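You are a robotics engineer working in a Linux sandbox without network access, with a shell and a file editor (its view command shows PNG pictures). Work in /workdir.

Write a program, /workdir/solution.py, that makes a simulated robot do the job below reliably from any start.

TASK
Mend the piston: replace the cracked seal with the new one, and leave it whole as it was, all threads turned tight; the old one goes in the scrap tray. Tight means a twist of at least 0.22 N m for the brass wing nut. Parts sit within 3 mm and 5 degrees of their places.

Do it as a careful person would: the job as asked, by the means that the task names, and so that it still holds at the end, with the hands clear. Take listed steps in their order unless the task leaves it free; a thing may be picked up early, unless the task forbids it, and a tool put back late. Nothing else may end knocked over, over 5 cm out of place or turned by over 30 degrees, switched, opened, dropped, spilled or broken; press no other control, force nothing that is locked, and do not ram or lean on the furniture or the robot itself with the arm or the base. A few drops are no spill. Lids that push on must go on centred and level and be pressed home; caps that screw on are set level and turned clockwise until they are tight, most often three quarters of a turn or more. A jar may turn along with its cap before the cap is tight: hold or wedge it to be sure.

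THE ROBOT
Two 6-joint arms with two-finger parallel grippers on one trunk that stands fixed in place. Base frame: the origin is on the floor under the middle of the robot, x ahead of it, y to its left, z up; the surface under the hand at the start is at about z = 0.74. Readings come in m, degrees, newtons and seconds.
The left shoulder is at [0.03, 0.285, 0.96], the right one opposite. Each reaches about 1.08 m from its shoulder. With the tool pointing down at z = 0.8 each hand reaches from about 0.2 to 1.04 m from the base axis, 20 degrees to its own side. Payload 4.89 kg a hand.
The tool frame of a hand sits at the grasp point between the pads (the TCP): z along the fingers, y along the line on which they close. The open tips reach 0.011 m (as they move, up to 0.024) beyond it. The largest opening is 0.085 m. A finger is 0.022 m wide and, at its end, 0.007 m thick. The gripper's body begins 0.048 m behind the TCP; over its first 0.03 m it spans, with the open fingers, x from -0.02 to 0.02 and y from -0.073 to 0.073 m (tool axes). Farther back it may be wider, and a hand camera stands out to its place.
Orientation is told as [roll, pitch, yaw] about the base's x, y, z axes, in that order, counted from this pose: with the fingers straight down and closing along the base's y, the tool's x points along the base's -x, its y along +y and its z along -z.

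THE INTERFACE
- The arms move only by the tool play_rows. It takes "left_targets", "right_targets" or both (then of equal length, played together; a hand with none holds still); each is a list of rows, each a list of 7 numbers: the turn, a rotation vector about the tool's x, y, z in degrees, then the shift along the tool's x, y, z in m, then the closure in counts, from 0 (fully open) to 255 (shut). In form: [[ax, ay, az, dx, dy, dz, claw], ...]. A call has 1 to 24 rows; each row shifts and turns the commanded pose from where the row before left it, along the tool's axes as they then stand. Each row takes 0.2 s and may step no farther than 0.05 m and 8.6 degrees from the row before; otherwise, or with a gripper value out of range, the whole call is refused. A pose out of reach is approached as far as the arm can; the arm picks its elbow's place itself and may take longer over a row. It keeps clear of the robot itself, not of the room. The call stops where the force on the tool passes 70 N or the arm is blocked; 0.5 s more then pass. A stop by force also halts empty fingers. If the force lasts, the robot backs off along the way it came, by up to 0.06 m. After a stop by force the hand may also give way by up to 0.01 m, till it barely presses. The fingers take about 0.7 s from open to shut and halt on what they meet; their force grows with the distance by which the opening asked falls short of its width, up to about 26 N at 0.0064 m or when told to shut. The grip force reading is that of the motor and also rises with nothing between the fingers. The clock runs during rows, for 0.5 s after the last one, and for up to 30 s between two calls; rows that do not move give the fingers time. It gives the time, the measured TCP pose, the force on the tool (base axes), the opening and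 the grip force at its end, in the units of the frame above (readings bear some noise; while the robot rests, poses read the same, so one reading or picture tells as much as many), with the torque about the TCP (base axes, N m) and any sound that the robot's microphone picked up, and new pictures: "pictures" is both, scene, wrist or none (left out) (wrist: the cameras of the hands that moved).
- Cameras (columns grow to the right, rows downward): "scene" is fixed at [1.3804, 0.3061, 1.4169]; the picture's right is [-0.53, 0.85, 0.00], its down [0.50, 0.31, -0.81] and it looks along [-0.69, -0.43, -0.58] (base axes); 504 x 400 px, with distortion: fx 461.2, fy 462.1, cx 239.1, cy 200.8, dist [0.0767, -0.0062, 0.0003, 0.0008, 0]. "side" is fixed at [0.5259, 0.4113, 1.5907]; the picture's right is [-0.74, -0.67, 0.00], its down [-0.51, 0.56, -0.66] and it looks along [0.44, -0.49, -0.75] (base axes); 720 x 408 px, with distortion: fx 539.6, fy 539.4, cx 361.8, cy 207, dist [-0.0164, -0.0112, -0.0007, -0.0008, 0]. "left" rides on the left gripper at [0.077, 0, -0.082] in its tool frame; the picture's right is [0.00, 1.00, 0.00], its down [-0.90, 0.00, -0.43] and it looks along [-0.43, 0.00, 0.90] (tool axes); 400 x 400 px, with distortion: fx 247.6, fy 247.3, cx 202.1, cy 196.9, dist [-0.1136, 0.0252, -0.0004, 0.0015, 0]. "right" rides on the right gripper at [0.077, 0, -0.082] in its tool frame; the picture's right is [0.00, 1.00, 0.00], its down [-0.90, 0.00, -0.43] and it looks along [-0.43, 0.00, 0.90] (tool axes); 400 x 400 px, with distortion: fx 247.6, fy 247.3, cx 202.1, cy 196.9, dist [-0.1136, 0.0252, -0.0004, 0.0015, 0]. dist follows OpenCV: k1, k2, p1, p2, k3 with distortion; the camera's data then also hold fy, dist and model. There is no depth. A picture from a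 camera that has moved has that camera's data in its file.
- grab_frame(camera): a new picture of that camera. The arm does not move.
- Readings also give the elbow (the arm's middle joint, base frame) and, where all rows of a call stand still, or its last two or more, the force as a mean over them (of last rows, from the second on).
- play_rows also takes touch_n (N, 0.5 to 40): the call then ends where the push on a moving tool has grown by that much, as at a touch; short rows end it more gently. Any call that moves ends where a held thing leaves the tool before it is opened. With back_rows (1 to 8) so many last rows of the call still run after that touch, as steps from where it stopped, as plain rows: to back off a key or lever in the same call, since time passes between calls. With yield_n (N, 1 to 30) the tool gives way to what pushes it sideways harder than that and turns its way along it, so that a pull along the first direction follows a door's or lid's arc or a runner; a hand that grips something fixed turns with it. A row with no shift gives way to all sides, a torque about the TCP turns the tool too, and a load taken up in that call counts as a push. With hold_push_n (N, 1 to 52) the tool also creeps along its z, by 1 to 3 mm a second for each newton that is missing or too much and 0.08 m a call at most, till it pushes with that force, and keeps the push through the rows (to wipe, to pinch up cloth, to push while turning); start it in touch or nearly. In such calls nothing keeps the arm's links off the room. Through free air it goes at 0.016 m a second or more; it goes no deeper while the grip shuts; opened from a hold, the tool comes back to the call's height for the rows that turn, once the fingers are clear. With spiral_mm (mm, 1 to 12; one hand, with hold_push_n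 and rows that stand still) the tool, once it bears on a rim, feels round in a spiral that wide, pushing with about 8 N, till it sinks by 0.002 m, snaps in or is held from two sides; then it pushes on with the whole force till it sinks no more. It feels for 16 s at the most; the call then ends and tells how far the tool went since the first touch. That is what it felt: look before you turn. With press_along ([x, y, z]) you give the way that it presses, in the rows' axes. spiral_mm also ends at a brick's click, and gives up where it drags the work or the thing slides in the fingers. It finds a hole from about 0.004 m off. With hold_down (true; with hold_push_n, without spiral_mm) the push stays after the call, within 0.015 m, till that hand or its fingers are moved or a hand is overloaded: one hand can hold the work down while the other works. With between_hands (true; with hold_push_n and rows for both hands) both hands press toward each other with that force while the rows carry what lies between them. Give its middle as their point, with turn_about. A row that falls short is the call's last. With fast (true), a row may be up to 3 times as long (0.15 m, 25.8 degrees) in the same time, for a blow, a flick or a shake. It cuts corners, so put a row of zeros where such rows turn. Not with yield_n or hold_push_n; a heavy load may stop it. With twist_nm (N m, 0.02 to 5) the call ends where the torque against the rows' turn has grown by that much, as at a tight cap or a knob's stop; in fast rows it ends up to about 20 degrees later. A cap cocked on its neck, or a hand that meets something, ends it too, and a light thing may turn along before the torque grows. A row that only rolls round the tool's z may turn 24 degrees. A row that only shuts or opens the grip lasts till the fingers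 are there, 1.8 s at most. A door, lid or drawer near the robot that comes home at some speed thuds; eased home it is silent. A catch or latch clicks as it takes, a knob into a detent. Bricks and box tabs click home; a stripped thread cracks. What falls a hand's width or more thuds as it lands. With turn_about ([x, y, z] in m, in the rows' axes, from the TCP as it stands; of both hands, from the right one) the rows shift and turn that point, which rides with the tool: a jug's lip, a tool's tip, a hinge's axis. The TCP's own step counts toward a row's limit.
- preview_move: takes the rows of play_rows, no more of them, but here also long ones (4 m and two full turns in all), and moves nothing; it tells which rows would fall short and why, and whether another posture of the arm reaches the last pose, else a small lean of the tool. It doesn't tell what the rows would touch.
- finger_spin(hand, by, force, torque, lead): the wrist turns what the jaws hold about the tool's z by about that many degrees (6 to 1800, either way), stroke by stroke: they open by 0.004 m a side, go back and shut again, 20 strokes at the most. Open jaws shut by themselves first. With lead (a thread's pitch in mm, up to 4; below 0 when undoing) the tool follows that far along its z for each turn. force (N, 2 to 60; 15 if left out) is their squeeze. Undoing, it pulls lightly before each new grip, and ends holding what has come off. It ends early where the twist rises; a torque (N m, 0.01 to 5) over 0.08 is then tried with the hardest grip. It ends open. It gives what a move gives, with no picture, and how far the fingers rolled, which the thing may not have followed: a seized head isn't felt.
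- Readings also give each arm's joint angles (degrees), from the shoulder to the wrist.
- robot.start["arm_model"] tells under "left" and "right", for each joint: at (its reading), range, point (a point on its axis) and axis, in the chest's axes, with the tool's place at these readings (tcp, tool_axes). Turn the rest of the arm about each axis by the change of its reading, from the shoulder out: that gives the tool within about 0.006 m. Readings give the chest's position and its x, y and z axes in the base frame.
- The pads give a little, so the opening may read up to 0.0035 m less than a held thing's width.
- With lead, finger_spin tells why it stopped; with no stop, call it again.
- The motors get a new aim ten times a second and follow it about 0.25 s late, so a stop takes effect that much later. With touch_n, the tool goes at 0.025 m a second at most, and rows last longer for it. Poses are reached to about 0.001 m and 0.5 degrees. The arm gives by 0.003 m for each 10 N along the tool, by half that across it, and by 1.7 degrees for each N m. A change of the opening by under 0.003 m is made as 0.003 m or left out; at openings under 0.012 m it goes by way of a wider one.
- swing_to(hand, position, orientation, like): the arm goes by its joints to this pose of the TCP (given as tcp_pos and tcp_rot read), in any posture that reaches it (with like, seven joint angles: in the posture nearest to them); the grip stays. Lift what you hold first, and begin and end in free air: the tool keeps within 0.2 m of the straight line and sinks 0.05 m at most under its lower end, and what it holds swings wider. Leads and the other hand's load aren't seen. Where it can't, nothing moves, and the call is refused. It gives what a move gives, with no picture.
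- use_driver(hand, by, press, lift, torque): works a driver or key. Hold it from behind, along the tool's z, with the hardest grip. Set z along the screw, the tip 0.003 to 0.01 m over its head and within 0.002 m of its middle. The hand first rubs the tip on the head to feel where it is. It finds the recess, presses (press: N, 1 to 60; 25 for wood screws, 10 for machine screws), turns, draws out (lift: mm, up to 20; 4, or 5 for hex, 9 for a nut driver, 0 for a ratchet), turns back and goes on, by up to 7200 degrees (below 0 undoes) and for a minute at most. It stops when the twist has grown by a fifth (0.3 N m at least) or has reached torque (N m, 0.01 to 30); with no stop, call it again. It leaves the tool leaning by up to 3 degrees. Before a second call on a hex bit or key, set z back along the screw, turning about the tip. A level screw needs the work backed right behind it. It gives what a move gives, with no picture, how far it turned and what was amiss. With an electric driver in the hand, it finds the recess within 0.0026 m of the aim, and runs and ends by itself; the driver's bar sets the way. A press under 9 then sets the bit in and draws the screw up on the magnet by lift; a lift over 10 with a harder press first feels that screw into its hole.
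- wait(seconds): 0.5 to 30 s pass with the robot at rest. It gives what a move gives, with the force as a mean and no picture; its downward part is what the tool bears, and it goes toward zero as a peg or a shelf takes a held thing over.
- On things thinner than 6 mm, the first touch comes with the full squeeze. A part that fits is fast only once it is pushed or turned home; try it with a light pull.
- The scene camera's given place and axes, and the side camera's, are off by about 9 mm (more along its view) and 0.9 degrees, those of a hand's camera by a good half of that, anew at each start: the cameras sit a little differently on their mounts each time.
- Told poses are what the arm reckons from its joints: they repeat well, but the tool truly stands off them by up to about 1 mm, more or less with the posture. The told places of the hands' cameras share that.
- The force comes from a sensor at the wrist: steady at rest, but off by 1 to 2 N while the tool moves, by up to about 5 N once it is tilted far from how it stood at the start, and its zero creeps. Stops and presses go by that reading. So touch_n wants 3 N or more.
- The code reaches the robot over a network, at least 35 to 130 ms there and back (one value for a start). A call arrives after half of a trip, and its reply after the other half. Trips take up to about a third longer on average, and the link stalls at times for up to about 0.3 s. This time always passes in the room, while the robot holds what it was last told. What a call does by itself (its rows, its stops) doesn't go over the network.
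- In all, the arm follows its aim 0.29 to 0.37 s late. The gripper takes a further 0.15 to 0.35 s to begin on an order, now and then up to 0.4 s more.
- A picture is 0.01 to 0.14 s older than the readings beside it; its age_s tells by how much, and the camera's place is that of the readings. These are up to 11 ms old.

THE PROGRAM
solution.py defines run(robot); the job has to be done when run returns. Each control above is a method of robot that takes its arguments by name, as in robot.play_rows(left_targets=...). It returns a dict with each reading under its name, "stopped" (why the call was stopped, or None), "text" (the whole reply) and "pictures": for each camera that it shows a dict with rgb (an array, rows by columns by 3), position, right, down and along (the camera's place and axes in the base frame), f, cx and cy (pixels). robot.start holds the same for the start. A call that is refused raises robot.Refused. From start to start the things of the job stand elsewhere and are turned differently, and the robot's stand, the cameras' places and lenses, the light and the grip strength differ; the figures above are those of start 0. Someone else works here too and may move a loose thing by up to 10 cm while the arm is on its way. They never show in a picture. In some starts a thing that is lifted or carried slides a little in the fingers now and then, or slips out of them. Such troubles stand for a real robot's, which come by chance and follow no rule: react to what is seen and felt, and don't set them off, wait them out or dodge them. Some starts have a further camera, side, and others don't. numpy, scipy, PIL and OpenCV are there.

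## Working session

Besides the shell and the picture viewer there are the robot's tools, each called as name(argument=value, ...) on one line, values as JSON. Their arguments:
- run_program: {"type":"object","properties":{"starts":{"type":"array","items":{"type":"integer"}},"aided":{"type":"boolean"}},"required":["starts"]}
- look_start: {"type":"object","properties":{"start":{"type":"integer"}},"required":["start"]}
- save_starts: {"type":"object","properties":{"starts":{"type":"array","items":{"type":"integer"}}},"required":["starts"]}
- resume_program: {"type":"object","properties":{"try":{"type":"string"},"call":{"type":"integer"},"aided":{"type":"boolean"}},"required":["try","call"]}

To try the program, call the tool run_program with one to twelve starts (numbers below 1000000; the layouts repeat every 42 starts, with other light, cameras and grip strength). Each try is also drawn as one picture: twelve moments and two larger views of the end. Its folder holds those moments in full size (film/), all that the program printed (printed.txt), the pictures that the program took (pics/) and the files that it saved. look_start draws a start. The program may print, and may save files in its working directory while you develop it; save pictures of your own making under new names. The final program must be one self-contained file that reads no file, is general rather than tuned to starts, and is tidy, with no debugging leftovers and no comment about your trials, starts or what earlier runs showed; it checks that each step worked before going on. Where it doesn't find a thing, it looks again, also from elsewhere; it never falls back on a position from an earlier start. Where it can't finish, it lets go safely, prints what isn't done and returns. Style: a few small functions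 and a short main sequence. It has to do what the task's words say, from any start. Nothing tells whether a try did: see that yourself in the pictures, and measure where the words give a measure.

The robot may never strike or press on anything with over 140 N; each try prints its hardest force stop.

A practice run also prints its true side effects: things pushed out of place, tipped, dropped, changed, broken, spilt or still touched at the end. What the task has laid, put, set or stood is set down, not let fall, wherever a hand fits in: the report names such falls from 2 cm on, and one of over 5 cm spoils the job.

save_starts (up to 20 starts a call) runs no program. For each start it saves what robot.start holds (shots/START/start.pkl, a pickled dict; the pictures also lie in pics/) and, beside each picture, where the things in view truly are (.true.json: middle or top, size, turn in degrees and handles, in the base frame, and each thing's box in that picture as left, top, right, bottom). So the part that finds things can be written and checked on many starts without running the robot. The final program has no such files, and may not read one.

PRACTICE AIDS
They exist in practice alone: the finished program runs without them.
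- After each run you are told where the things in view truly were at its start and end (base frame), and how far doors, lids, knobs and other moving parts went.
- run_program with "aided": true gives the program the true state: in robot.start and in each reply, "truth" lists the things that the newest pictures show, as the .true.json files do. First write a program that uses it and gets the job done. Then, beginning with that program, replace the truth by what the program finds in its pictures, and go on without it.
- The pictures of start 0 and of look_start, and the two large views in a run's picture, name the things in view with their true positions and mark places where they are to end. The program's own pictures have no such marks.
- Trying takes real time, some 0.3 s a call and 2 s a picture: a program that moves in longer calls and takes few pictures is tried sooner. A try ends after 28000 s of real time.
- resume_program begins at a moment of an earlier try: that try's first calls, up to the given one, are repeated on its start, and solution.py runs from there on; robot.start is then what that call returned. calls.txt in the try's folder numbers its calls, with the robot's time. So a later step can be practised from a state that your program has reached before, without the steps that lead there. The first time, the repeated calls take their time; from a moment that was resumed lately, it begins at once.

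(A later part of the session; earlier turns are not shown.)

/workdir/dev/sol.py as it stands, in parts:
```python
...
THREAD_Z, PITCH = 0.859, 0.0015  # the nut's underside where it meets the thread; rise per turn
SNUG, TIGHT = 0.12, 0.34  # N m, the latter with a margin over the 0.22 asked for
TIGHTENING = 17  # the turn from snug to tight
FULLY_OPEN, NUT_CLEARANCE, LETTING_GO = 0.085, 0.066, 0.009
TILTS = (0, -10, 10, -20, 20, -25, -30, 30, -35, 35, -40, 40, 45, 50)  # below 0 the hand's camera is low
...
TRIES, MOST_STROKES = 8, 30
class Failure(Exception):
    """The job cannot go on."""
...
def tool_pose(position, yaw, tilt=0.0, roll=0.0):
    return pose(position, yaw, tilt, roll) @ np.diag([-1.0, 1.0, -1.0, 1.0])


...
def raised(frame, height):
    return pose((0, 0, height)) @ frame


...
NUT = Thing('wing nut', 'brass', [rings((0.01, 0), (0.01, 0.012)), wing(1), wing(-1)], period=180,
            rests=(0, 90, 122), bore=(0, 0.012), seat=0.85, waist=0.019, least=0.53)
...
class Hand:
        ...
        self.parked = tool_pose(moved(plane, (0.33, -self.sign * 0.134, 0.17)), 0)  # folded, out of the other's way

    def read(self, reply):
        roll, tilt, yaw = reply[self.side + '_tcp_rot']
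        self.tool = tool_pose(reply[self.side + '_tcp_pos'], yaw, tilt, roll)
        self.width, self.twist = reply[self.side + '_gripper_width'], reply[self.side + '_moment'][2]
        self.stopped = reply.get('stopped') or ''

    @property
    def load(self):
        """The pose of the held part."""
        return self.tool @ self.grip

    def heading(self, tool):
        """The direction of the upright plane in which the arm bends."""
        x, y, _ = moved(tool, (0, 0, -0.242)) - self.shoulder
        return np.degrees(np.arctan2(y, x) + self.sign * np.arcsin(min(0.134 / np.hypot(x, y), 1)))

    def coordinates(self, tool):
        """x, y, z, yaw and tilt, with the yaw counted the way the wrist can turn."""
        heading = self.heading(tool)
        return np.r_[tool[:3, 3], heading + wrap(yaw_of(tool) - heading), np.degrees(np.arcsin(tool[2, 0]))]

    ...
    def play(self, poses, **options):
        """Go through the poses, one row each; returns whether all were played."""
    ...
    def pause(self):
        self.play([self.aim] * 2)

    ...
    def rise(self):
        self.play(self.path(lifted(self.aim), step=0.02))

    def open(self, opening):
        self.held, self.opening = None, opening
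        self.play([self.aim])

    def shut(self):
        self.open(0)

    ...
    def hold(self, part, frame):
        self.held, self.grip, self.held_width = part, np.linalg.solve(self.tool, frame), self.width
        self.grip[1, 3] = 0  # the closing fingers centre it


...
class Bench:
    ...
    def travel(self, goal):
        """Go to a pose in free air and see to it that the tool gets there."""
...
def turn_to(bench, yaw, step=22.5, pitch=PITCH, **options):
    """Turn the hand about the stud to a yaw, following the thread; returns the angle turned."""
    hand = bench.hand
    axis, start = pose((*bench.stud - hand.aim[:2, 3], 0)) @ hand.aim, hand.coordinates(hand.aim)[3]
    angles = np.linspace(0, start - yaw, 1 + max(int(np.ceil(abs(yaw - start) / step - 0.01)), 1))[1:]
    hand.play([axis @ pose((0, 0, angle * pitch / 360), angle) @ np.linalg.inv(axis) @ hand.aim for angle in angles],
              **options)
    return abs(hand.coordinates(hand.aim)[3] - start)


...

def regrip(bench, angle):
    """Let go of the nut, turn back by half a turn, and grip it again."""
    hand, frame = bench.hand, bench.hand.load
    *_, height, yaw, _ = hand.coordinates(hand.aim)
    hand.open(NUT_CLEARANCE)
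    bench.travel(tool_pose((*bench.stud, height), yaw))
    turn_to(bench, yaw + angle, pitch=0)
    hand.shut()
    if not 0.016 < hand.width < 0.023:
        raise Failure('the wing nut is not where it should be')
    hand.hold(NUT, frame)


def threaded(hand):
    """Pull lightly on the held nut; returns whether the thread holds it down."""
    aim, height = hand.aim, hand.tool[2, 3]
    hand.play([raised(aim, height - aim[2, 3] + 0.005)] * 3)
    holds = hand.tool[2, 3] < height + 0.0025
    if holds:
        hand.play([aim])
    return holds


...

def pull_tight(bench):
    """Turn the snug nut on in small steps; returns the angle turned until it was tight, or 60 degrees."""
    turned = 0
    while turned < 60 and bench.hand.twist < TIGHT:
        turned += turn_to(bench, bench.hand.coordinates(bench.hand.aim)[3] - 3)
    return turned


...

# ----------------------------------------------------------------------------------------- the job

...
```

```bash
cd /workdir && cut -c1-220 runs/015_start12/log.txt
```

```text
start hand -9.2 M [ 0.02 -0.07  0.01] F [-0.4 -0.3 -0.5] w 0.0304 nut (-162.0, [0.78, -0.11, 0.862]) []
gap hand -9.2 M [ 0.02 -0.08  0.02] F [-0.6 -0.3 -0.7] w 0.0304 nut (-162.0, [0.78, -0.11, 0.862]) []
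touch hand -30.3 M [ 0.06 -0.05  0.  ] F [-0.3 -0.6 -0.4] w 0.0297 nut (-168.0, [0.78, -0.11, 0.862]) []
step hand -32.5 M [ 0.04 -0.01  0.  ] F [-0.1 -0.5 -0.6] w 0.0297 nut (-168.0, [0.78, -0.11, 0.862]) []
step hand -34.5 M [ 0.11 -0.02  0.  ] F [-0.2 -0.8 -0.2] w 0.0297 nut (-168.0, [0.78, -0.11, 0.862]) []
step hand -36.3 M [0.15 0.1  0.17] F [ 0.8 -1.3 -0.4] w 0.0308 nut (-168.0, [0.78, -0.11, 0.862]) []
step hand -37.7 M [0.12 0.02 0.33] F [ 1.2 -1.4 -1.2] w 0.0315 nut (-168.0, [0.78, -0.11, 0.862]) []
step hand -39.5 M [0.07 0.08 0.44] F [ 0.7 -1.2 -0.6] w 0.032 nut (-169.0, [0.78, -0.11, 0.862]) []
step hand -41.6 M [0.08 0.06 0.48] F [ 1.2 -1.6 -0.7] w 0.032 nut (-171.0, [0.78, -0.11, 0.862]) []
step hand -43.7 M [ 0.1  -0.11  0.57] F [ 0.5 -1.1 -0.4] w 0.0324 nut (-173.0, [0.78, -0.11, 0.862]) []
step hand -45.2 M [0.08 0.14 0.6 ] F [ 1.3 -1.6 -0.6] w 0.0324 nut (-174.0, [0.78, -0.11, 0.862]) []
step hand -47.4 M [ 0.12 -0.07  0.66] F [-0.7 -1.2  0.4] w 0.0329 nut (-176.0, [0.78, -0.11, 0.862]) []
step hand -49.3 M [0.09 0.   0.7 ] F [-0.5 -0.9  0.4] w 0.0329 nut (-178.0, [0.78, -0.11, 0.862]) []
step hand -51.1 M [ 0.12 -0.32  0.75] F [-1.2 -0.9  0.1] w 0.0331 nut (-180.0, [0.78, -0.11, 0.862]) []
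step hand -52.9 M [ 0.08 -0.03  0.82] F [-0.8 -0.7 -0.1] w 0.0331 nut (179.0, [0.78, -0.11, 0.862]) []
touch hand -35.6 M [ 0.13 -0.06  0.  ] F [-0.4 -1.  -0.2] w 0.0297 nut (179.0, [0.78, -0.11, 0.862]) []
step hand -33.6 M [ 0.05 -0.15  0.01] F [-1.  -0.5 -0.5] w 0.0297 nut (179.0, [0.78, -0.11, 0.862]) []
step hand -31.5 M [ 0.09 -0.08  0.01] F [-0.5 -0.7 -1. ] w 0.0297 nut (179.0, [0.78, -0.11, 0.862]) []
step hand -29.5 M [ 0.04 -0.12  0.02] F [-0.8 -0.4  0.1] w 0.0297 nut (179.0, [0.78, -0.11, 0.862]) []
step hand -27.8 M [ 0.09 -0.05  0.01] F [-0.4 -0.7 -0.3] w 0.0297 nut (179.0, [0.78, -0.11, 0.862]) []
step hand -25.7 M [ 0.02 -0.07  0.01] F [-0.5 -0.4 -0.4] w 0.0297 nut (179.0, [0.78, -0.11, 0.862]) []
step hand -23.7 M [ 0.06 -0.08  0.01] F [-0.5 -0.6 -0.9] w 0.0297 nut (179.0, [0.78, -0.11, 0.862]) []
step hand -21.6 M [ 0.12 -0.07  0.02] F [-0.5 -1.  -0.5] w 0.0297 nut (179.0, [0.78, -0.11, 0.862]) []
step hand -19.6 M [ 0.12 -0.04  0.01] F [-0.3 -1.  -0.7] w 0.0297 nut (179.0, [0.78, -0.11, 0.862]) []
step hand -17.5 M [ 0.08 -0.11  0.  ] F [-0.7 -0.7 -0.3] w 0.0297 nut (179.0, [0.78, -0.11, 0.862]) []
step hand -15.7 M [ 0.05 -0.16  0.  ] F [-1.1 -0.5 -0.6] w 0.0297 nut (179.0, [0.78, -0.11, 0.862]) []
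step hand -13.6 M [ 0.02 -0.05  0.01] F [-0.4 -0.3 -0.2] w 0.0297 nut (179.0, [0.78, -0.11, 0.862]) []
step hand -11.4 M [ 0.09 -0.08  0.02] F [-0.6 -0.8 -0.8] w 0.0297 nut (179.0, [0.78, -0.11, 0.862]) []
step hand -9.8 M [ 0.07 -0.02 -0.01] F [-0.1 -0.7 -0.5] w 0.0297 nut (179.0, [0.78, -0.11, 0.862]) []
step hand -7.7 M [ 0.05 -0.11  0.  ] F [-0.8 -0.5 -0.6] w 0.0297 nut (179.0, [0.78, -0.11, 0.862]) []
step hand -5.7 M [ 0.04 -0.06  0.  ] F [-0.5 -0.4 -0.5] w 0.0297 nut (179.0, [0.78, -0.11, 0.862]) []
step hand -3.6 M [ 0.07 -0.07  0.  ] F [-0.6 -0.6 -0.4] w 0.0297 nut (179.0, [0.78, -0.11, 0.862]) []
step hand -1.5 M [ 0.06 -0.04 -0.02] F [-0.4 -0.6 -0.9] w 0.0297 nut (179.0, [0.78, -0.11, 0.862]) []
step hand 0.5 M [ 0.01 -0.08  0.  ] F [-0.6 -0.2 -0.5] w 0.0297 nut (179.0, [0.78, -0.11, 0.862]) []
step hand 2.3 M [ 0.1  -0.08  0.  ] F [-0.5 -0.8 -0.5] w 0.0297 nut (179.0, [0.78, -0.11, 0.862]) []
step hand 4.4 M [ 0.06 -0.09  0.  ] F [-0.7 -0.7 -0.4] w 0.0297 nut (179.0, [0.78, -0.11, 0.862]) []
step hand 6.6 M [ 0.11 -0.07  0.  ] F [-0.4 -0.9 -0.4] w 0.0297 nut (179.0, [0.78, -0.11, 0.862]) []
step hand 8.4 M [ 0.16 -0.02  0.01] F [-0.2 -1.2 -0.1] w 0.0297 nut (179.0, [0.78, -0.11, 0.862]) []
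step hand 10.5 M [0.09 0.   0.  ] F [ 0.  -0.8  0.1] w 0.0297 nut (179.0, [0.78, -0.11, 0.862]) []
step hand 12.2 M [ 0.1  -0.06  0.  ] F [-0.4 -0.8 -0.3] w 0.0297 nut (179.0, [0.78, -0.11, 0.862]) []
step hand 14.3 M [ 0.1  -0.08  0.  ] F [-0.6 -0.7 -0.2] w 0.0297 nut (179.0, [0.78, -0.11, 0.862]) []
step hand 16.3 M [ 0.08 -0.12  0.01] F [-0.9 -0.7 -0.6] w 0.0297 nut (179.0, [0.78, -0.11, 0.862]) []
step hand 18.5 M [ 0.05 -0.14 -0.01] F [-1.1 -0.4 -0.4] w 0.0297 nut (179.0, [0.78, -0.11, 0.862]) []
step hand 20.5 M [ 0.08 -0.16  0.01] F [-1.1 -0.7 -0.6] w 0.0297 nut (179.0, [0.78, -0.11, 0.862]) []
step hand 22.6 M [ 0.14 -0.06  0.01] F [-0.5 -1.1 -0.5] w 0.0297 nut (179.0, [0.78, -0.11, 0.862]) []
step hand 24.2 M [ 0.11 -0.1   0.01] F [-0.8 -0.9 -0.4] w 0.0297 nut (179.0, [0.78, -0.11, 0.862]) []
```

```bash
cd /workdir && for d in runs/013_* runs/014_*; do echo "$d: $(awk '/>> tighten/{q=1} q' $d/log.txt | grep "twist_nm" | awk '{ if ($0 ~ /stopped/) printf "S"; else printf "."}')"; done; awk '/>> unscrew/{q=1} q' runs/014_start12/log.txt | head -24 | cut -c1-200
```

```text
runs/013_start0: 
runs/013_start1: ............S
runs/013_start13: ............S
runs/013_start2: ............S
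runs/013_start26: ............S
runs/013_start28: 
runs/013_start3: ............S
runs/013_start32: ............S
runs/013_start40: ............S
runs/013_start7: .
runs/014_start0: ............SS
runs/014_start12: ............S
runs/014_start17: ............S
runs/014_start18: ............S
runs/014_start22: ............S
runs/014_start26: ............S
runs/014_start28: ............S
runs/014_start33: ............SS
runs/014_start40: ............S
runs/014_start7: ............S
runs/014_start8: ............S
runs/014_start9: ............S
  18.4 c11    >> unscrew
  18.4 c11      >> take wing nut
  24.3 c12        play l 17  [778.3 -109.8 925.2] [0.0 0.0] e [-0.3 0.4 -0.6] F [0.4 0.1 -0.1] Mz -0.01 w 66.5 q4 16 
  27.2 c13        play l 11 {'touch_n': 4} [778.7 -109.7 875.7] [-0.0 0.0] e [0.1 0.5 -0.1] F [0.7 0.3 0.4] Mz 0.01 w 66.5 q4 25 
  28.9 c14        play l 1  [778.7 -110.2 875.8] [-0.1 -0.0] e [0.1 0.1 0.0] F [0.6 -2.7 0.7] Mz 0.00 w 19.6 q4 25 
  28.9 c14        << take True
  30.3 c15      play l 3  [779.0 -110.3 876.3] [62.4 0.3] e [0.3 -0.1 0.3] F [-2.6 -1.6 0.1] Mz -0.03 w 19.6 q4 25 
  30.3 c15      >> threaded
  31.6 c16        play l 3  [779.0 -110.2 876.3] [62.5 0.3] e [0.3 0.0 -5.0] F [3.2 -3.9 -8.8] Mz -0.03 w 19.6 q4 25 
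  32.5 c17        play l 1  [779.0 -110.2 876.3] [62.5 0.3] e [0.3 0.0 0.2] F [3.0 -3.5 -0.4] Mz -0.03 w 19.6 q4 25 
  32.5 c17        << threaded True
  34.6 c18      play l 1  [779.0 -110.2 876.2] [62.7 0.3] e [0.3 0.0 0.1] F [0.1 0.0 -0.4] Mz 0.00 w 66.7 q4 25 
  35.7 c19      play l 2  [779.0 -110.2 876.2] [62.1 0.3] e [0.4 0.0 0.1] F [-0.1 0.0 -0.7] Mz 0.01 w 66.7 q4 25 
  38.0 c20      play l 8  [778.7 -110.0 876.1] [-117.8 -0.1] e [0.1 0.2 0.0] F [-0.4 0.1 -0.7] Mz -0.01 w 66.7 q4 24 
  39.7 c21      play l 1  [779.1 -110.3 876.0] [-117.7 -0.0] e [0.5 -0.1 -0.1] F [1.7 -1.2 -0.3] Mz -0.01 w 19.6 q4 24 
  42.0 c22      play l 8  [778.9 -110.8 876.7] [62.2 -0.1] e [0.3 -0.6 -0.1] F [0.6 -4.8 0.2] Mz -0.02 w 19.6 q4 24 
  42.0 c22      >> threaded
  43.3 c23        play l 3  [778.9 -110.8 876.7] [62.3 -0.1] e [0.2 -0.5 -5.0] F [2.8 -4.3 -8.7] Mz -0.03 w 19.6 q4 24 
  44.3 c24        play l 1  [778.9 -110.8 876.7] [62.3 -0.1] e [0.2 -0.5 -0.2] F [2.7 -4.4 -0.1] Mz -0.03 w 19.6 q4 24 
  44.3 c24        << threaded True
  46.2 c25      play l 1  [778.9 -110.7 876.7] [62.5 -0.1] e [0.2 -0.4 -0.2] F [-0.2 -0.4 -0.1] Mz 0.00 w 66.5 q4 23 
  47.3 c26      play l 2  [778.9 -110.7 876.7] [62.5 -0.1] e [0.3 -0.5 -0.2] F [-0.3 -0.5 0.0] Mz 0.01 w 66.5 q4 23 
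  49.6 c27      play l 8  [778.9 -109.7 876.8] [-117.8 0.1] e [0.3 0.5 -0.1] F [-0.3 0.0 0.2] Mz 0.01 w 66.5 q4 24 
  51.3 c28      play l 1  [779.3 -110.0 876.9] [-117.7 0.1] e [0.7 0.2 0.0] F [2.2 -1.7 0.3] Mz 0.01 w 19.6 q4 24 
```

```bash
cd /workdir && python3 - <<'E'
s=open('dev/sol.py').read()
a=s.index("def regrip("); b=s.index("def threaded(")
s=s[:a]+'''def turn_back(bench, angle):
    """Open the fingers wide enough to pass the wings and turn the hand by that angle."""
    hand = bench.hand
    height, yaw = hand.aim[2, 3], hand.yaw
    hand.open(NUT_CLEARANCE)
    bench.travel(tool_pose((*bench.stud, height), yaw))
    turn_to(bench, yaw + angle, pitch=0)


def regrip(bench, angle):
    hand, frame = bench.hand, bench.hand.load
    turn_back(bench, angle)
    hand.shut()
    if not 0.016 < hand.width < 0.023:
        raise Failure('the wing nut is not where it should be')
    hand.hold(NUT, frame)


'''+s[b:]
a=s.index("def pull_tight("); b=s.index("# ----------------------------------------------------------------------------------------- the job")
s=s[:a]+'''def pull_tight(bench, end):
    """Push the nut on by its wings, since its hub slides in the pads; returns the angle turned until it was tight."""
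    hand, turned = bench.hand, 0
    hand.open(WING_GAP)
    while hand.twist < TIGHT:
        if turned > bench.thread + 360:
            raise Failure('the wing nut does not come tight')
        if hand.yaw < end - 30:
            turn_back(bench, 190)
            hand.open(WING_GAP)
        turned += turn_to(bench, hand.yaw - 3)
        hand.pause()
    return turned


def tighten(bench):
    """Turn the held nut down its thread until it is tight; returns False if the thread does not take it."""
    hand = bench.hand
    end = hand.heading(tool_pose((*bench.stud, 0), 0)) - 90
    hand.play([raised(hand.aim, -0.001)])
    turned = turn_to(bench, end, step=7.5, twist_nm=SNUG)
    if not threaded(hand):
        return False
    while hand.yaw < end + 1 and turned < bench.thread + 360:
        regrip(bench, 180)
        turned += turn_to(bench, end, step=7.5, twist_nm=SNUG)
    if turned + pull_tight(bench, end) < bench.thread - 400:
        raise Failure('the wing nut jams above its seat')
    hand.open(NUT_CLEARANCE)
    hand.rise()
    return True


'''+s[b:]
s=s.replace('''    def heading(self, tool):''','''    @property
    def yaw(self):
        return self.coordinates(self.aim)[3]

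    def heading(self, tool):''')
s=s.replace("@ hand.aim, hand.coordinates(hand.aim)[3]\n","@ hand.aim, hand.yaw\n")
s=s.replace("return abs(hand.coordinates(hand.aim)[3] - start)","return abs(hand.yaw - start)")
s=s.replace("SNUG, TIGHT = 0.12, 0.34","SNUG, TIGHT = 0.12, 0.42")
s=s.replace("FULLY_OPEN, NUT_CLEARANCE, LETTING_GO = 0.085, 0.066, 0.009","FULLY_OPEN, NUT_CLEARANCE, WING_GAP, LETTING_GO = 0.085, 0.066, 0.03, 0.009")
open('dev/sol.py','w').write(s)
E
grep -n "TIGHTENING" dev/sol.py; sed -n '/^def wing_yaw/,/^# ---.*the job/p' dev/sol.py
```

```text
19:TIGHTENING = 17  # the turn from snug to tight
958:    yaw = heading + 45 + wrap(bench.wings + TIGHTENING - heading - 45, 180) if part is NUT else 0
def wing_yaw(views, position):
    return max(range(-90, 90, 2), key=lambda yaw: likeness(NUT, pose(position, yaw), views))


def turn_to(bench, yaw, step=22.5, pitch=PITCH, **options):
    """Turn the hand about the stud to a yaw, following the thread; returns the angle turned."""
    hand = bench.hand
    axis, start = pose((*bench.stud - hand.aim[:2, 3], 0)) @ hand.aim, hand.yaw
    angles = np.linspace(0, start - yaw, 1 + max(int(np.ceil(abs(yaw - start) / step - 0.01)), 1))[1:]
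    hand.play([axis @ pose((0, 0, angle * pitch / 360), angle) @ np.linalg.inv(axis) @ hand.aim for angle in angles],
              **options)
    return abs(hand.yaw - start)


def grip_nut(bench, height, yaw):
    """Come from above and grip the hub of the nut on the stud, with the pads along its wings."""
    frame = pose((*bench.stud, height), yaw)
    tool, width = grasp_pose(NUT, frame, yaw, 0)
    if not take(bench, NUT, frame, Grasp(tool, width, NUT_CLEARANCE)):
        raise Failure('the wing nut is not where it should be')


def turn_back(bench, angle):
    """Open the fingers wide enough to pass the wings and turn the hand by that angle."""
    hand = bench.hand
    height, yaw = hand.aim[2, 3], hand.yaw
    hand.open(NUT_CLEARANCE)
    bench.travel(tool_pose((*bench.stud, height), yaw))
    turn_to(bench, yaw + angle, pitch=0)


def regrip(bench, angle):
    hand, frame = bench.hand, bench.hand.load
    turn_back(bench, angle)
    hand.shut()
    if not 0.016 < hand.width < 0.023:
        raise Failure('the wing nut is not where it should be')
    hand.hold(NUT, frame)


def threaded(hand):
    """Pull lightly on the held nut; returns whether the thread holds it down."""
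    aim, height = hand.aim, hand.tool[2, 3]
    hand.play([raised(aim, height - aim[2, 3] + 0.005)] * 3)
    holds = hand.tool[2, 3] < height + 0.0025
    if holds:
        hand.play([aim])
    return holds


def unscrew(bench):
    hand = bench.hand
    heading = hand.heading(tool_pose((*bench.stud, 0), 0))
    height, wings = NUT.seat, bench.wings
    if bench.thread:
        height = THREAD_Z
        wings = wing_yaw(bench.view_of(bench.stud, 0.18, 90) + bench.view_of(bench.stud, 0.18), (*bench.stud, height))
    grip_nut(bench, height, heading + wrap(wings - heading, 180))
    for _ in range(MOST_STROKES):
        bench.thread += turn_to(bench, heading + 90)
        if not threaded(hand):
            return hand.rise()
        regrip(bench, -180)
    raise Failure('the wing nut does not come off')


def pull_tight(bench, end):
    """Push the nut on by its wings, since its hub slides in the pads; returns the angle turned until it was tight."""
    hand, turned = bench.hand, 0
    hand.open(WING_GAP)
    while hand.twist < TIGHT:
        if turned > bench.thread + 360:
            raise Failure('the wing nut does not come tight')
        if hand.yaw < end - 30:
            turn_back(bench, 190)
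            hand.open(WING_GAP)
        turned += turn_to(bench, hand.yaw - 3)
        hand.pause()
    return turned


def tighten(bench):
    """Turn the held nut down its thread until it is tight; returns False if the thread does not take it."""
    hand = bench.hand
    end = hand.heading(tool_pose((*bench.stud, 0), 0)) - 90
    hand.play([raised(hand.aim, -0.001)])
    turned = turn_to(bench, end, step=7.5, twist_nm=SNUG)
    if not threaded(hand):
        return False
    while hand.yaw < end + 1 and turned < bench.thread + 360:
        regrip(bench, 180)
        turned += turn_to(bench, end, step=7.5, twist_nm=SNUG)
    if turned + pull_tight(bench, end) < bench.thread - 400:
        raise Failure('the wing nut jams above its seat')
    hand.open(NUT_CLEARANCE)
    hand.rise()
    return True


# ----------------------------------------------------------------------------------------- the job
```

```bash
cd /workdir && python3 - <<'E'
s=open('dev/sol.py').read()
s=s.replace('''    while hand.yaw < end + 1 and turned < bench.thread + 360:
        regrip(bench, 180)
        turned += turn_to(bench, end, step=7.5, twist_nm=SNUG)
''','''    for _ in range(MOST_STROKES):
        if hand.yaw < end + 10:
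            regrip(bench, 180)
        turned += turn_to(bench, end, step=7.5, twist_nm=SNUG)
        if hand.stopped or hand.twist > SNUG:
            break
''')
open('dev/sol.py','w').write(s)
E
cp dev/sol.py dev/sol_v4.py && cat dev/sol.py dev/wrap.py > solution.py && python3 -c "import ast;ast.parse(open('solution.py').read())"
```

```text
(no output)
```

run_program(starts=[52,56,57,58,61,62,63,65,66,67,69,71], aided=true)

```text
start 52: the program ran to its end; ended at 607 s after 336 calls; force stops 0; side effects: none; picture: runs/016_start52/film.png
truly, at the start (base frame, m): new seal middle [0.617, 0.114, 0.749], turned -70.0 degrees; brass follower middle [0.78, 0.04, 0.82], turned -180.0 degrees; steel spacer middle [0.78, 0.04, 0.842], turned -180.0 degrees; brass wing nut middle [0.78, 0.04, 0.862], turned -180.0 degrees; cracked seal middle [0.78, 0.04, 0.811], turned 180.0 degrees; scrap top [0.96, 0.06, 0.744], turned 180.0 degrees; piston leaflet middle [0.835, -0.126, 0.873], turned 177.0 degrees
truly, at the end (base frame, m): new seal middle [0.78, 0.039, 0.811], turned -70.0 degrees; brass follower middle [0.78, 0.039, 0.82], turned 179.0 degrees; steel spacer middle [0.779, 0.04, 0.842], turned 170.0 degrees; brass wing nut middle [0.78, 0.04, 0.862], turned 172.0 degrees; cracked seal middle [0.932, 0.06, 0.753], turned 165.0 degrees; scrap top [0.96, 0.06, 0.744], turned 180.0 degrees
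The piston is mended.

start 56: the program ran to its end; ended at 543 s after 286 calls; force stops 0; side effects: none; picture: runs/016_start56/film.png
truly, at the start (base frame, m): new seal middle [0.763, 0.181, 0.749], turned -148.0 degrees; brass follower middle [0.78, 0.04, 0.82], turned 180.0 degrees; steel spacer middle [0.78, 0.04, 0.842], turned 180.0 degrees; brass wing nut middle [0.78, 0.04, 0.862], turned 180.0 degrees; cracked seal middle [0.78, 0.04, 0.811], turned 180.0 degrees; scrap top [0.96, 0.06, 0.744], turned 180.0 degrees; piston leaflet middle [0.894, -0.212, 0.873], turned -166.0 degrees
truly, at the end (base frame, m): new seal middle [0.78, 0.04, 0.811], turned -148.0 degrees; brass follower middle [0.779, 0.04, 0.82], turned -180.0 degrees; steel spacer middle [0.78, 0.04, 0.842], turned 180.0 degrees; brass wing nut middle [0.78, 0.04, 0.862], turned 167.0 degrees; cracked seal middle [0.932, 0.06, 0.753], turned 165.0 degrees; scrap top [0.96, 0.06, 0.744], turned 180.0 degrees
The piston is mended.

start 57: the program ran to its end; ended at 541 s after 302 calls; force stops 0; side effects: none; picture: runs/016_start57/film.png
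truly, at the start (base frame, m): new seal middle [0.615, 0.022, 0.749], turned -5.0 degrees; brass follower middle [0.78, -0.06, 0.82], turned 180.0 degrees; steel spacer middle [0.78, -0.06, 0.842], turned 180.0 degrees; brass wing nut middle [0.78, -0.06, 0.862], turned 180.0 degrees; cracked seal middle [0.78, -0.06, 0.811], turned 180.0 degrees; scrap top [0.96, -0.04, 0.744], turned 180.0 degrees; piston leaflet middle [0.814, -0.255, 0.873], turned 173.0 degrees
truly, at the end (base frame, m): new seal middle [0.78, -0.061, 0.811], turned -5.0 degrees; brass follower middle [0.779, -0.061, 0.82], turned 180.0 degrees; steel spacer middle [0.781, -0.06, 0.842], turned 179.0 degrees; brass wing nut middle [0.78, -0.06, 0.862], turned 169.0 degrees; cracked seal middle [0.959, -0.041, 0.753], turned 143.0 degrees; scrap top [0.96, -0.04, 0.744], turned 180.0 degrees
The piston is mended.

start 58: the program ran to its end; ended at 541 s after 285 calls; force stops 0; side effects: none; picture: runs/016_start58/film.png
truly, at the start (base frame, m): new seal middle [0.72, 0.034, 0.749], turned 58.0 degrees; brass follower middle [0.78, -0.06, 0.82], turned 180.0 degrees; steel spacer middle [0.78, -0.06, 0.842], turned 180.0 degrees; brass wing nut middle [0.78, -0.06, 0.862], turned 180.0 degrees; cracked seal middle [0.78, -0.06, 0.811], turned 180.0 degrees; scrap top [0.96, -0.04, 0.744], turned 180.0 degrees; piston leaflet middle [0.662, -0.313, 0.873], turned -166.0 degrees
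truly, at the end (base frame, m): new seal middle [0.781, -0.06, 0.811], turned 58.0 degrees; brass follower middle [0.78, -0.06, 0.82], turned 180.0 degrees; steel spacer middle [0.781, -0.06, 0.842], turned 180.0 degrees; brass wing nut middle [0.78, -0.06, 0.862], turned 168.0 degrees; cracked seal middle [0.959, -0.04, 0.753], turned 150.0 degrees; scrap top [0.96, -0.04, 0.744], turned 180.0 degrees; piston leaflet middle [0.662, -0.313, 0.873], turned -166.0 degrees
The piston is mended.

start 61: the program ran to its end; ended at 579 s after 324 calls; force stops 0; side effects: none; picture: runs/016_start61/film.png
truly, at the start (base frame, m): new seal middle [0.583, -0.015, 0.749], turned -89.0 degrees; brass follower middle [0.78, -0.06, 0.82], turned 180.0 degrees; steel spacer middle [0.78, -0.06, 0.842], turned 180.0 degrees; brass wing nut middle [0.78, -0.06, 0.862], turned 180.0 degrees; cracked seal middle [0.78, -0.06, 0.811], turned 180.0 degrees; scrap top [0.96, -0.04, 0.744], turned 180.0 degrees; piston leaflet middle [0.836, -0.323, 0.873], turned 161.0 degrees
truly, at the end (base frame, m): new seal middle [0.78, -0.06, 0.811], turned -91.0 degrees; brass follower middle [0.78, -0.06, 0.82], turned 178.0 degrees; steel spacer middle [0.78, -0.06, 0.842], turned -177.0 degrees; brass wing nut middle [0.78, -0.06, 0.862], turned 170.0 degrees; cracked seal middle [0.959, -0.039, 0.753], turned 150.0 degrees; scrap top [0.96, -0.04, 0.744], turned 180.0 degrees
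The piston is mended.

start 62: the program ran to its end; ended at 552 s after 300 calls; force stops 0; side effects: none; picture: runs/016_start62/film.png
truly, at the start (base frame, m): new seal middle [0.626, -0.052, 0.749], turned 62.0 degrees; brass follower middle [0.78, -0.06, 0.82], turned 180.0 degrees; steel spacer middle [0.78, -0.06, 0.842], turned 180.0 degrees; brass wing nut middle [0.78, -0.06, 0.862], turned 180.0 degrees; cracked seal middle [0.78, -0.06, 0.811], turned 180.0 degrees; scrap top [0.96, -0.04, 0.744], turned 180.0 degrees; piston leaflet middle [0.908, -0.278, 0.873], turned 163.0 degrees
truly, at the end (base frame, m): new seal middle [0.78, -0.06, 0.811], turned 62.0 degrees; brass follower middle [0.78, -0.061, 0.82], turned 180.0 degrees; steel spacer middle [0.781, -0.06, 0.842], turned 180.0 degrees; brass wing nut middle [0.78, -0.06, 0.862], turned 170.0 degrees; cracked seal middle [0.96, -0.04, 0.753], turned 150.0 degrees; scrap top [0.96, -0.04, 0.744], turned 180.0 degrees
The piston is mended.

start 63: the program ran to its end; ended at 669 s after 327 calls; force stops 0; side effects: none; picture: runs/016_start63/film.png
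truly, at the start (base frame, m): new seal middle [0.68, -0.034, 0.749], turned 72.0 degrees; brass follower middle [0.78, 0.04, 0.82], turned 180.0 degrees; steel spacer middle [0.78, 0.04, 0.842], turned 180.0 degrees; brass wing nut middle [0.78, 0.04, 0.862], turned 180.0 degrees; cracked seal middle [0.78, 0.04, 0.811], turned 180.0 degrees; scrap top [0.96, 0.06, 0.744], turned 180.0 degrees; piston leaflet middle [0.863, -0.225, 0.873], turned -178.0 degrees
truly, at the end (base frame, m): new seal middle [0.78, 0.04, 0.811], turned 75.0 degrees; brass follower middle [0.779, 0.04, 0.82], turned 179.0 degrees; steel spacer middle [0.78, 0.04, 0.842], turned 180.0 degrees; brass wing nut middle [0.78, 0.04, 0.862], turned -13.0 degrees; cracked seal middle [0.932, 0.061, 0.753], turned 165.0 degrees; scrap top [0.96, 0.06, 0.744], turned 180.0 degrees; piston leaflet middle [0.863, -0.225, 0.873], turned -178.0 degrees
The piston is mended.

start 65: the program ran to its end; ended at 631 s after 302 calls; force stops 0; side effects: none; picture: runs/016_start65/film.png
truly, at the start (base frame, m): new seal middle [0.72, 0.1, 0.749], turned -16.0 degrees; brass follower middle [0.78, -0.06, 0.82], turned 180.0 degrees; steel spacer middle [0.78, -0.06, 0.842], turned 180.0 degrees; brass wing nut middle [0.78, -0.06, 0.862], turned 180.0 degrees; cracked seal middle [0.78, -0.06, 0.811], turned 180.0 degrees; scrap top [0.96, -0.04, 0.744], turned 180.0 degrees
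truly, at the end (base frame, m): new seal middle [0.78, -0.06, 0.811], turned -14.0 degrees; brass follower middle [0.78, -0.06, 0.82], turned 180.0 degrees; steel spacer middle [0.781, -0.06, 0.842], turned 180.0 degrees; brass wing nut middle [0.78, -0.06, 0.862], turned 169.0 degrees; cracked seal middle [0.96, -0.039, 0.753], turned 150.0 degrees; scrap top [0.96, -0.04, 0.744], turned 180.0 degrees
The piston is mended.

start 66: the program ran to its end; ended at 568 s after 305 calls; force stops 0; side effects: none; picture: runs/016_start66/film.png
truly, at the start (base frame, m): new seal middle [0.618, 0.003, 0.749], turned 76.0 degrees; brass follower middle [0.78, -0.01, 0.82], turned 180.0 degrees; steel spacer middle [0.78, -0.01, 0.842], turned 180.0 degrees; brass wing nut middle [0.78, -0.01, 0.862], turned 180.0 degrees; cracked seal middle [0.78, -0.01, 0.811], turned 180.0 degrees; scrap top [0.96, 0.01, 0.744], turned 180.0 degrees; piston leaflet middle [0.802, -0.246, 0.873], turned 175.0 degrees
truly, at the end (base frame, m): new seal middle [0.781, -0.011, 0.811], turned 76.0 degrees; brass follower middle [0.78, -0.011, 0.82], turned 180.0 degrees; steel spacer middle [0.779, -0.01, 0.842], turned 180.0 degrees; brass wing nut middle [0.78, -0.01, 0.862], turned 168.0 degrees; cracked seal middle [0.959, 0.01, 0.753], turned 165.0 degrees; scrap top [0.96, 0.01, 0.744], turned 180.0 degrees; piston leaflet middle [0.802, -0.246, 0.873], turned 175.0 degrees
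The piston is mended.

start 67: the program ran to its end; ended at 584 s after 324 calls; force stops 0; side effects: none; picture: runs/016_start67/film.png
truly, at the start (base frame, m): new seal middle [0.725, -0.065, 0.749], turned -56.0 degrees; brass follower middle [0.78, 0.04, 0.82], turned -180.0 degrees; steel spacer middle [0.78, 0.04, 0.842], turned -180.0 degrees; brass wing nut middle [0.78, 0.04, 0.862], turned -180.0 degrees; cracked seal middle [0.78, 0.04, 0.811], turned 180.0 degrees; scrap top [0.96, 0.06, 0.744], turned 180.0 degrees; piston leaflet middle [0.749, -0.258, 0.873], turned -174.0 degrees
truly, at the end (base frame, m): new seal middle [0.78, 0.04, 0.811], turned -56.0 degrees; brass follower middle [0.78, 0.04, 0.82], turned -160.0 degrees; steel spacer middle [0.78, 0.04, 0.842], turned -179.0 degrees; brass wing nut middle [0.78, 0.04, 0.862], turned 170.0 degrees; cracked seal middle [0.932, 0.06, 0.753], turned 165.0 degrees; scrap top [0.96, 0.06, 0.744], turned -180.0 degrees
The piston is mended.

start 69: the program ran to its end; ended at 580 s after 304 calls; force stops 0; side effects: none; picture: runs/016_start69/film.png
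truly, at the start (base frame, m): new seal middle [0.562, -0.044, 0.749], turned -81.0 degrees; brass follower middle [0.78, 0.04, 0.82], turned -180.0 degrees; steel spacer middle [0.78, 0.04, 0.842], turned -180.0 degrees; brass wing nut middle [0.78, 0.04, 0.862], turned -180.0 degrees; cracked seal middle [0.78, 0.04, 0.811], turned 180.0 degrees; scrap top [0.96, 0.06, 0.744], turned 180.0 degrees; piston leaflet middle [0.783, -0.215, 0.873], turned -177.0 degrees
truly, at the end (base frame, m): new seal middle [0.78, 0.04, 0.811], turned -81.0 degrees; brass follower middle [0.779, 0.04, 0.82], turned 179.0 degrees; steel spacer middle [0.779, 0.04, 0.842], turned 179.0 degrees; brass wing nut middle [0.78, 0.04, 0.862], turned 170.0 degrees; cracked seal middle [0.932, 0.06, 0.753], turned 165.0 degrees; scrap top [0.96, 0.06, 0.744], turned -180.0 degrees
The piston is mended.

start 71: the program ran to its end; ended at 548 s after 291 calls; force stops 0; side effects: none; picture: runs/016_start71/film.png
truly, at the start (base frame, m): new seal middle [0.637, 0.129, 0.749], turned -133.0 degrees; brass follower middle [0.78, 0.04, 0.82], turned 180.0 degrees; steel spacer middle [0.78, 0.04, 0.842], turned 180.0 degrees; brass wing nut middle [0.78, 0.04, 0.862], turned 180.0 degrees; cracked seal middle [0.78, 0.04, 0.811], turned 180.0 degrees; scrap top [0.96, 0.06, 0.744], turned 180.0 degrees; piston leaflet middle [0.788, -0.25, 0.873], turned 178.0 degrees
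truly, at the end (base frame, m): new seal middle [0.78, 0.039, 0.811], turned -133.0 degrees; brass follower middle [0.78, 0.039, 0.82], turned 180.0 degrees; steel spacer middle [0.78, 0.039, 0.842], turned 180.0 degrees; brass wing nut middle [0.78, 0.04, 0.862], turned 164.0 degrees; cracked seal middle [0.932, 0.06, 0.753], turned 165.0 degrees; scrap top [0.96, 0.06, 0.744], turned 180.0 degrees
The piston is mended.
```

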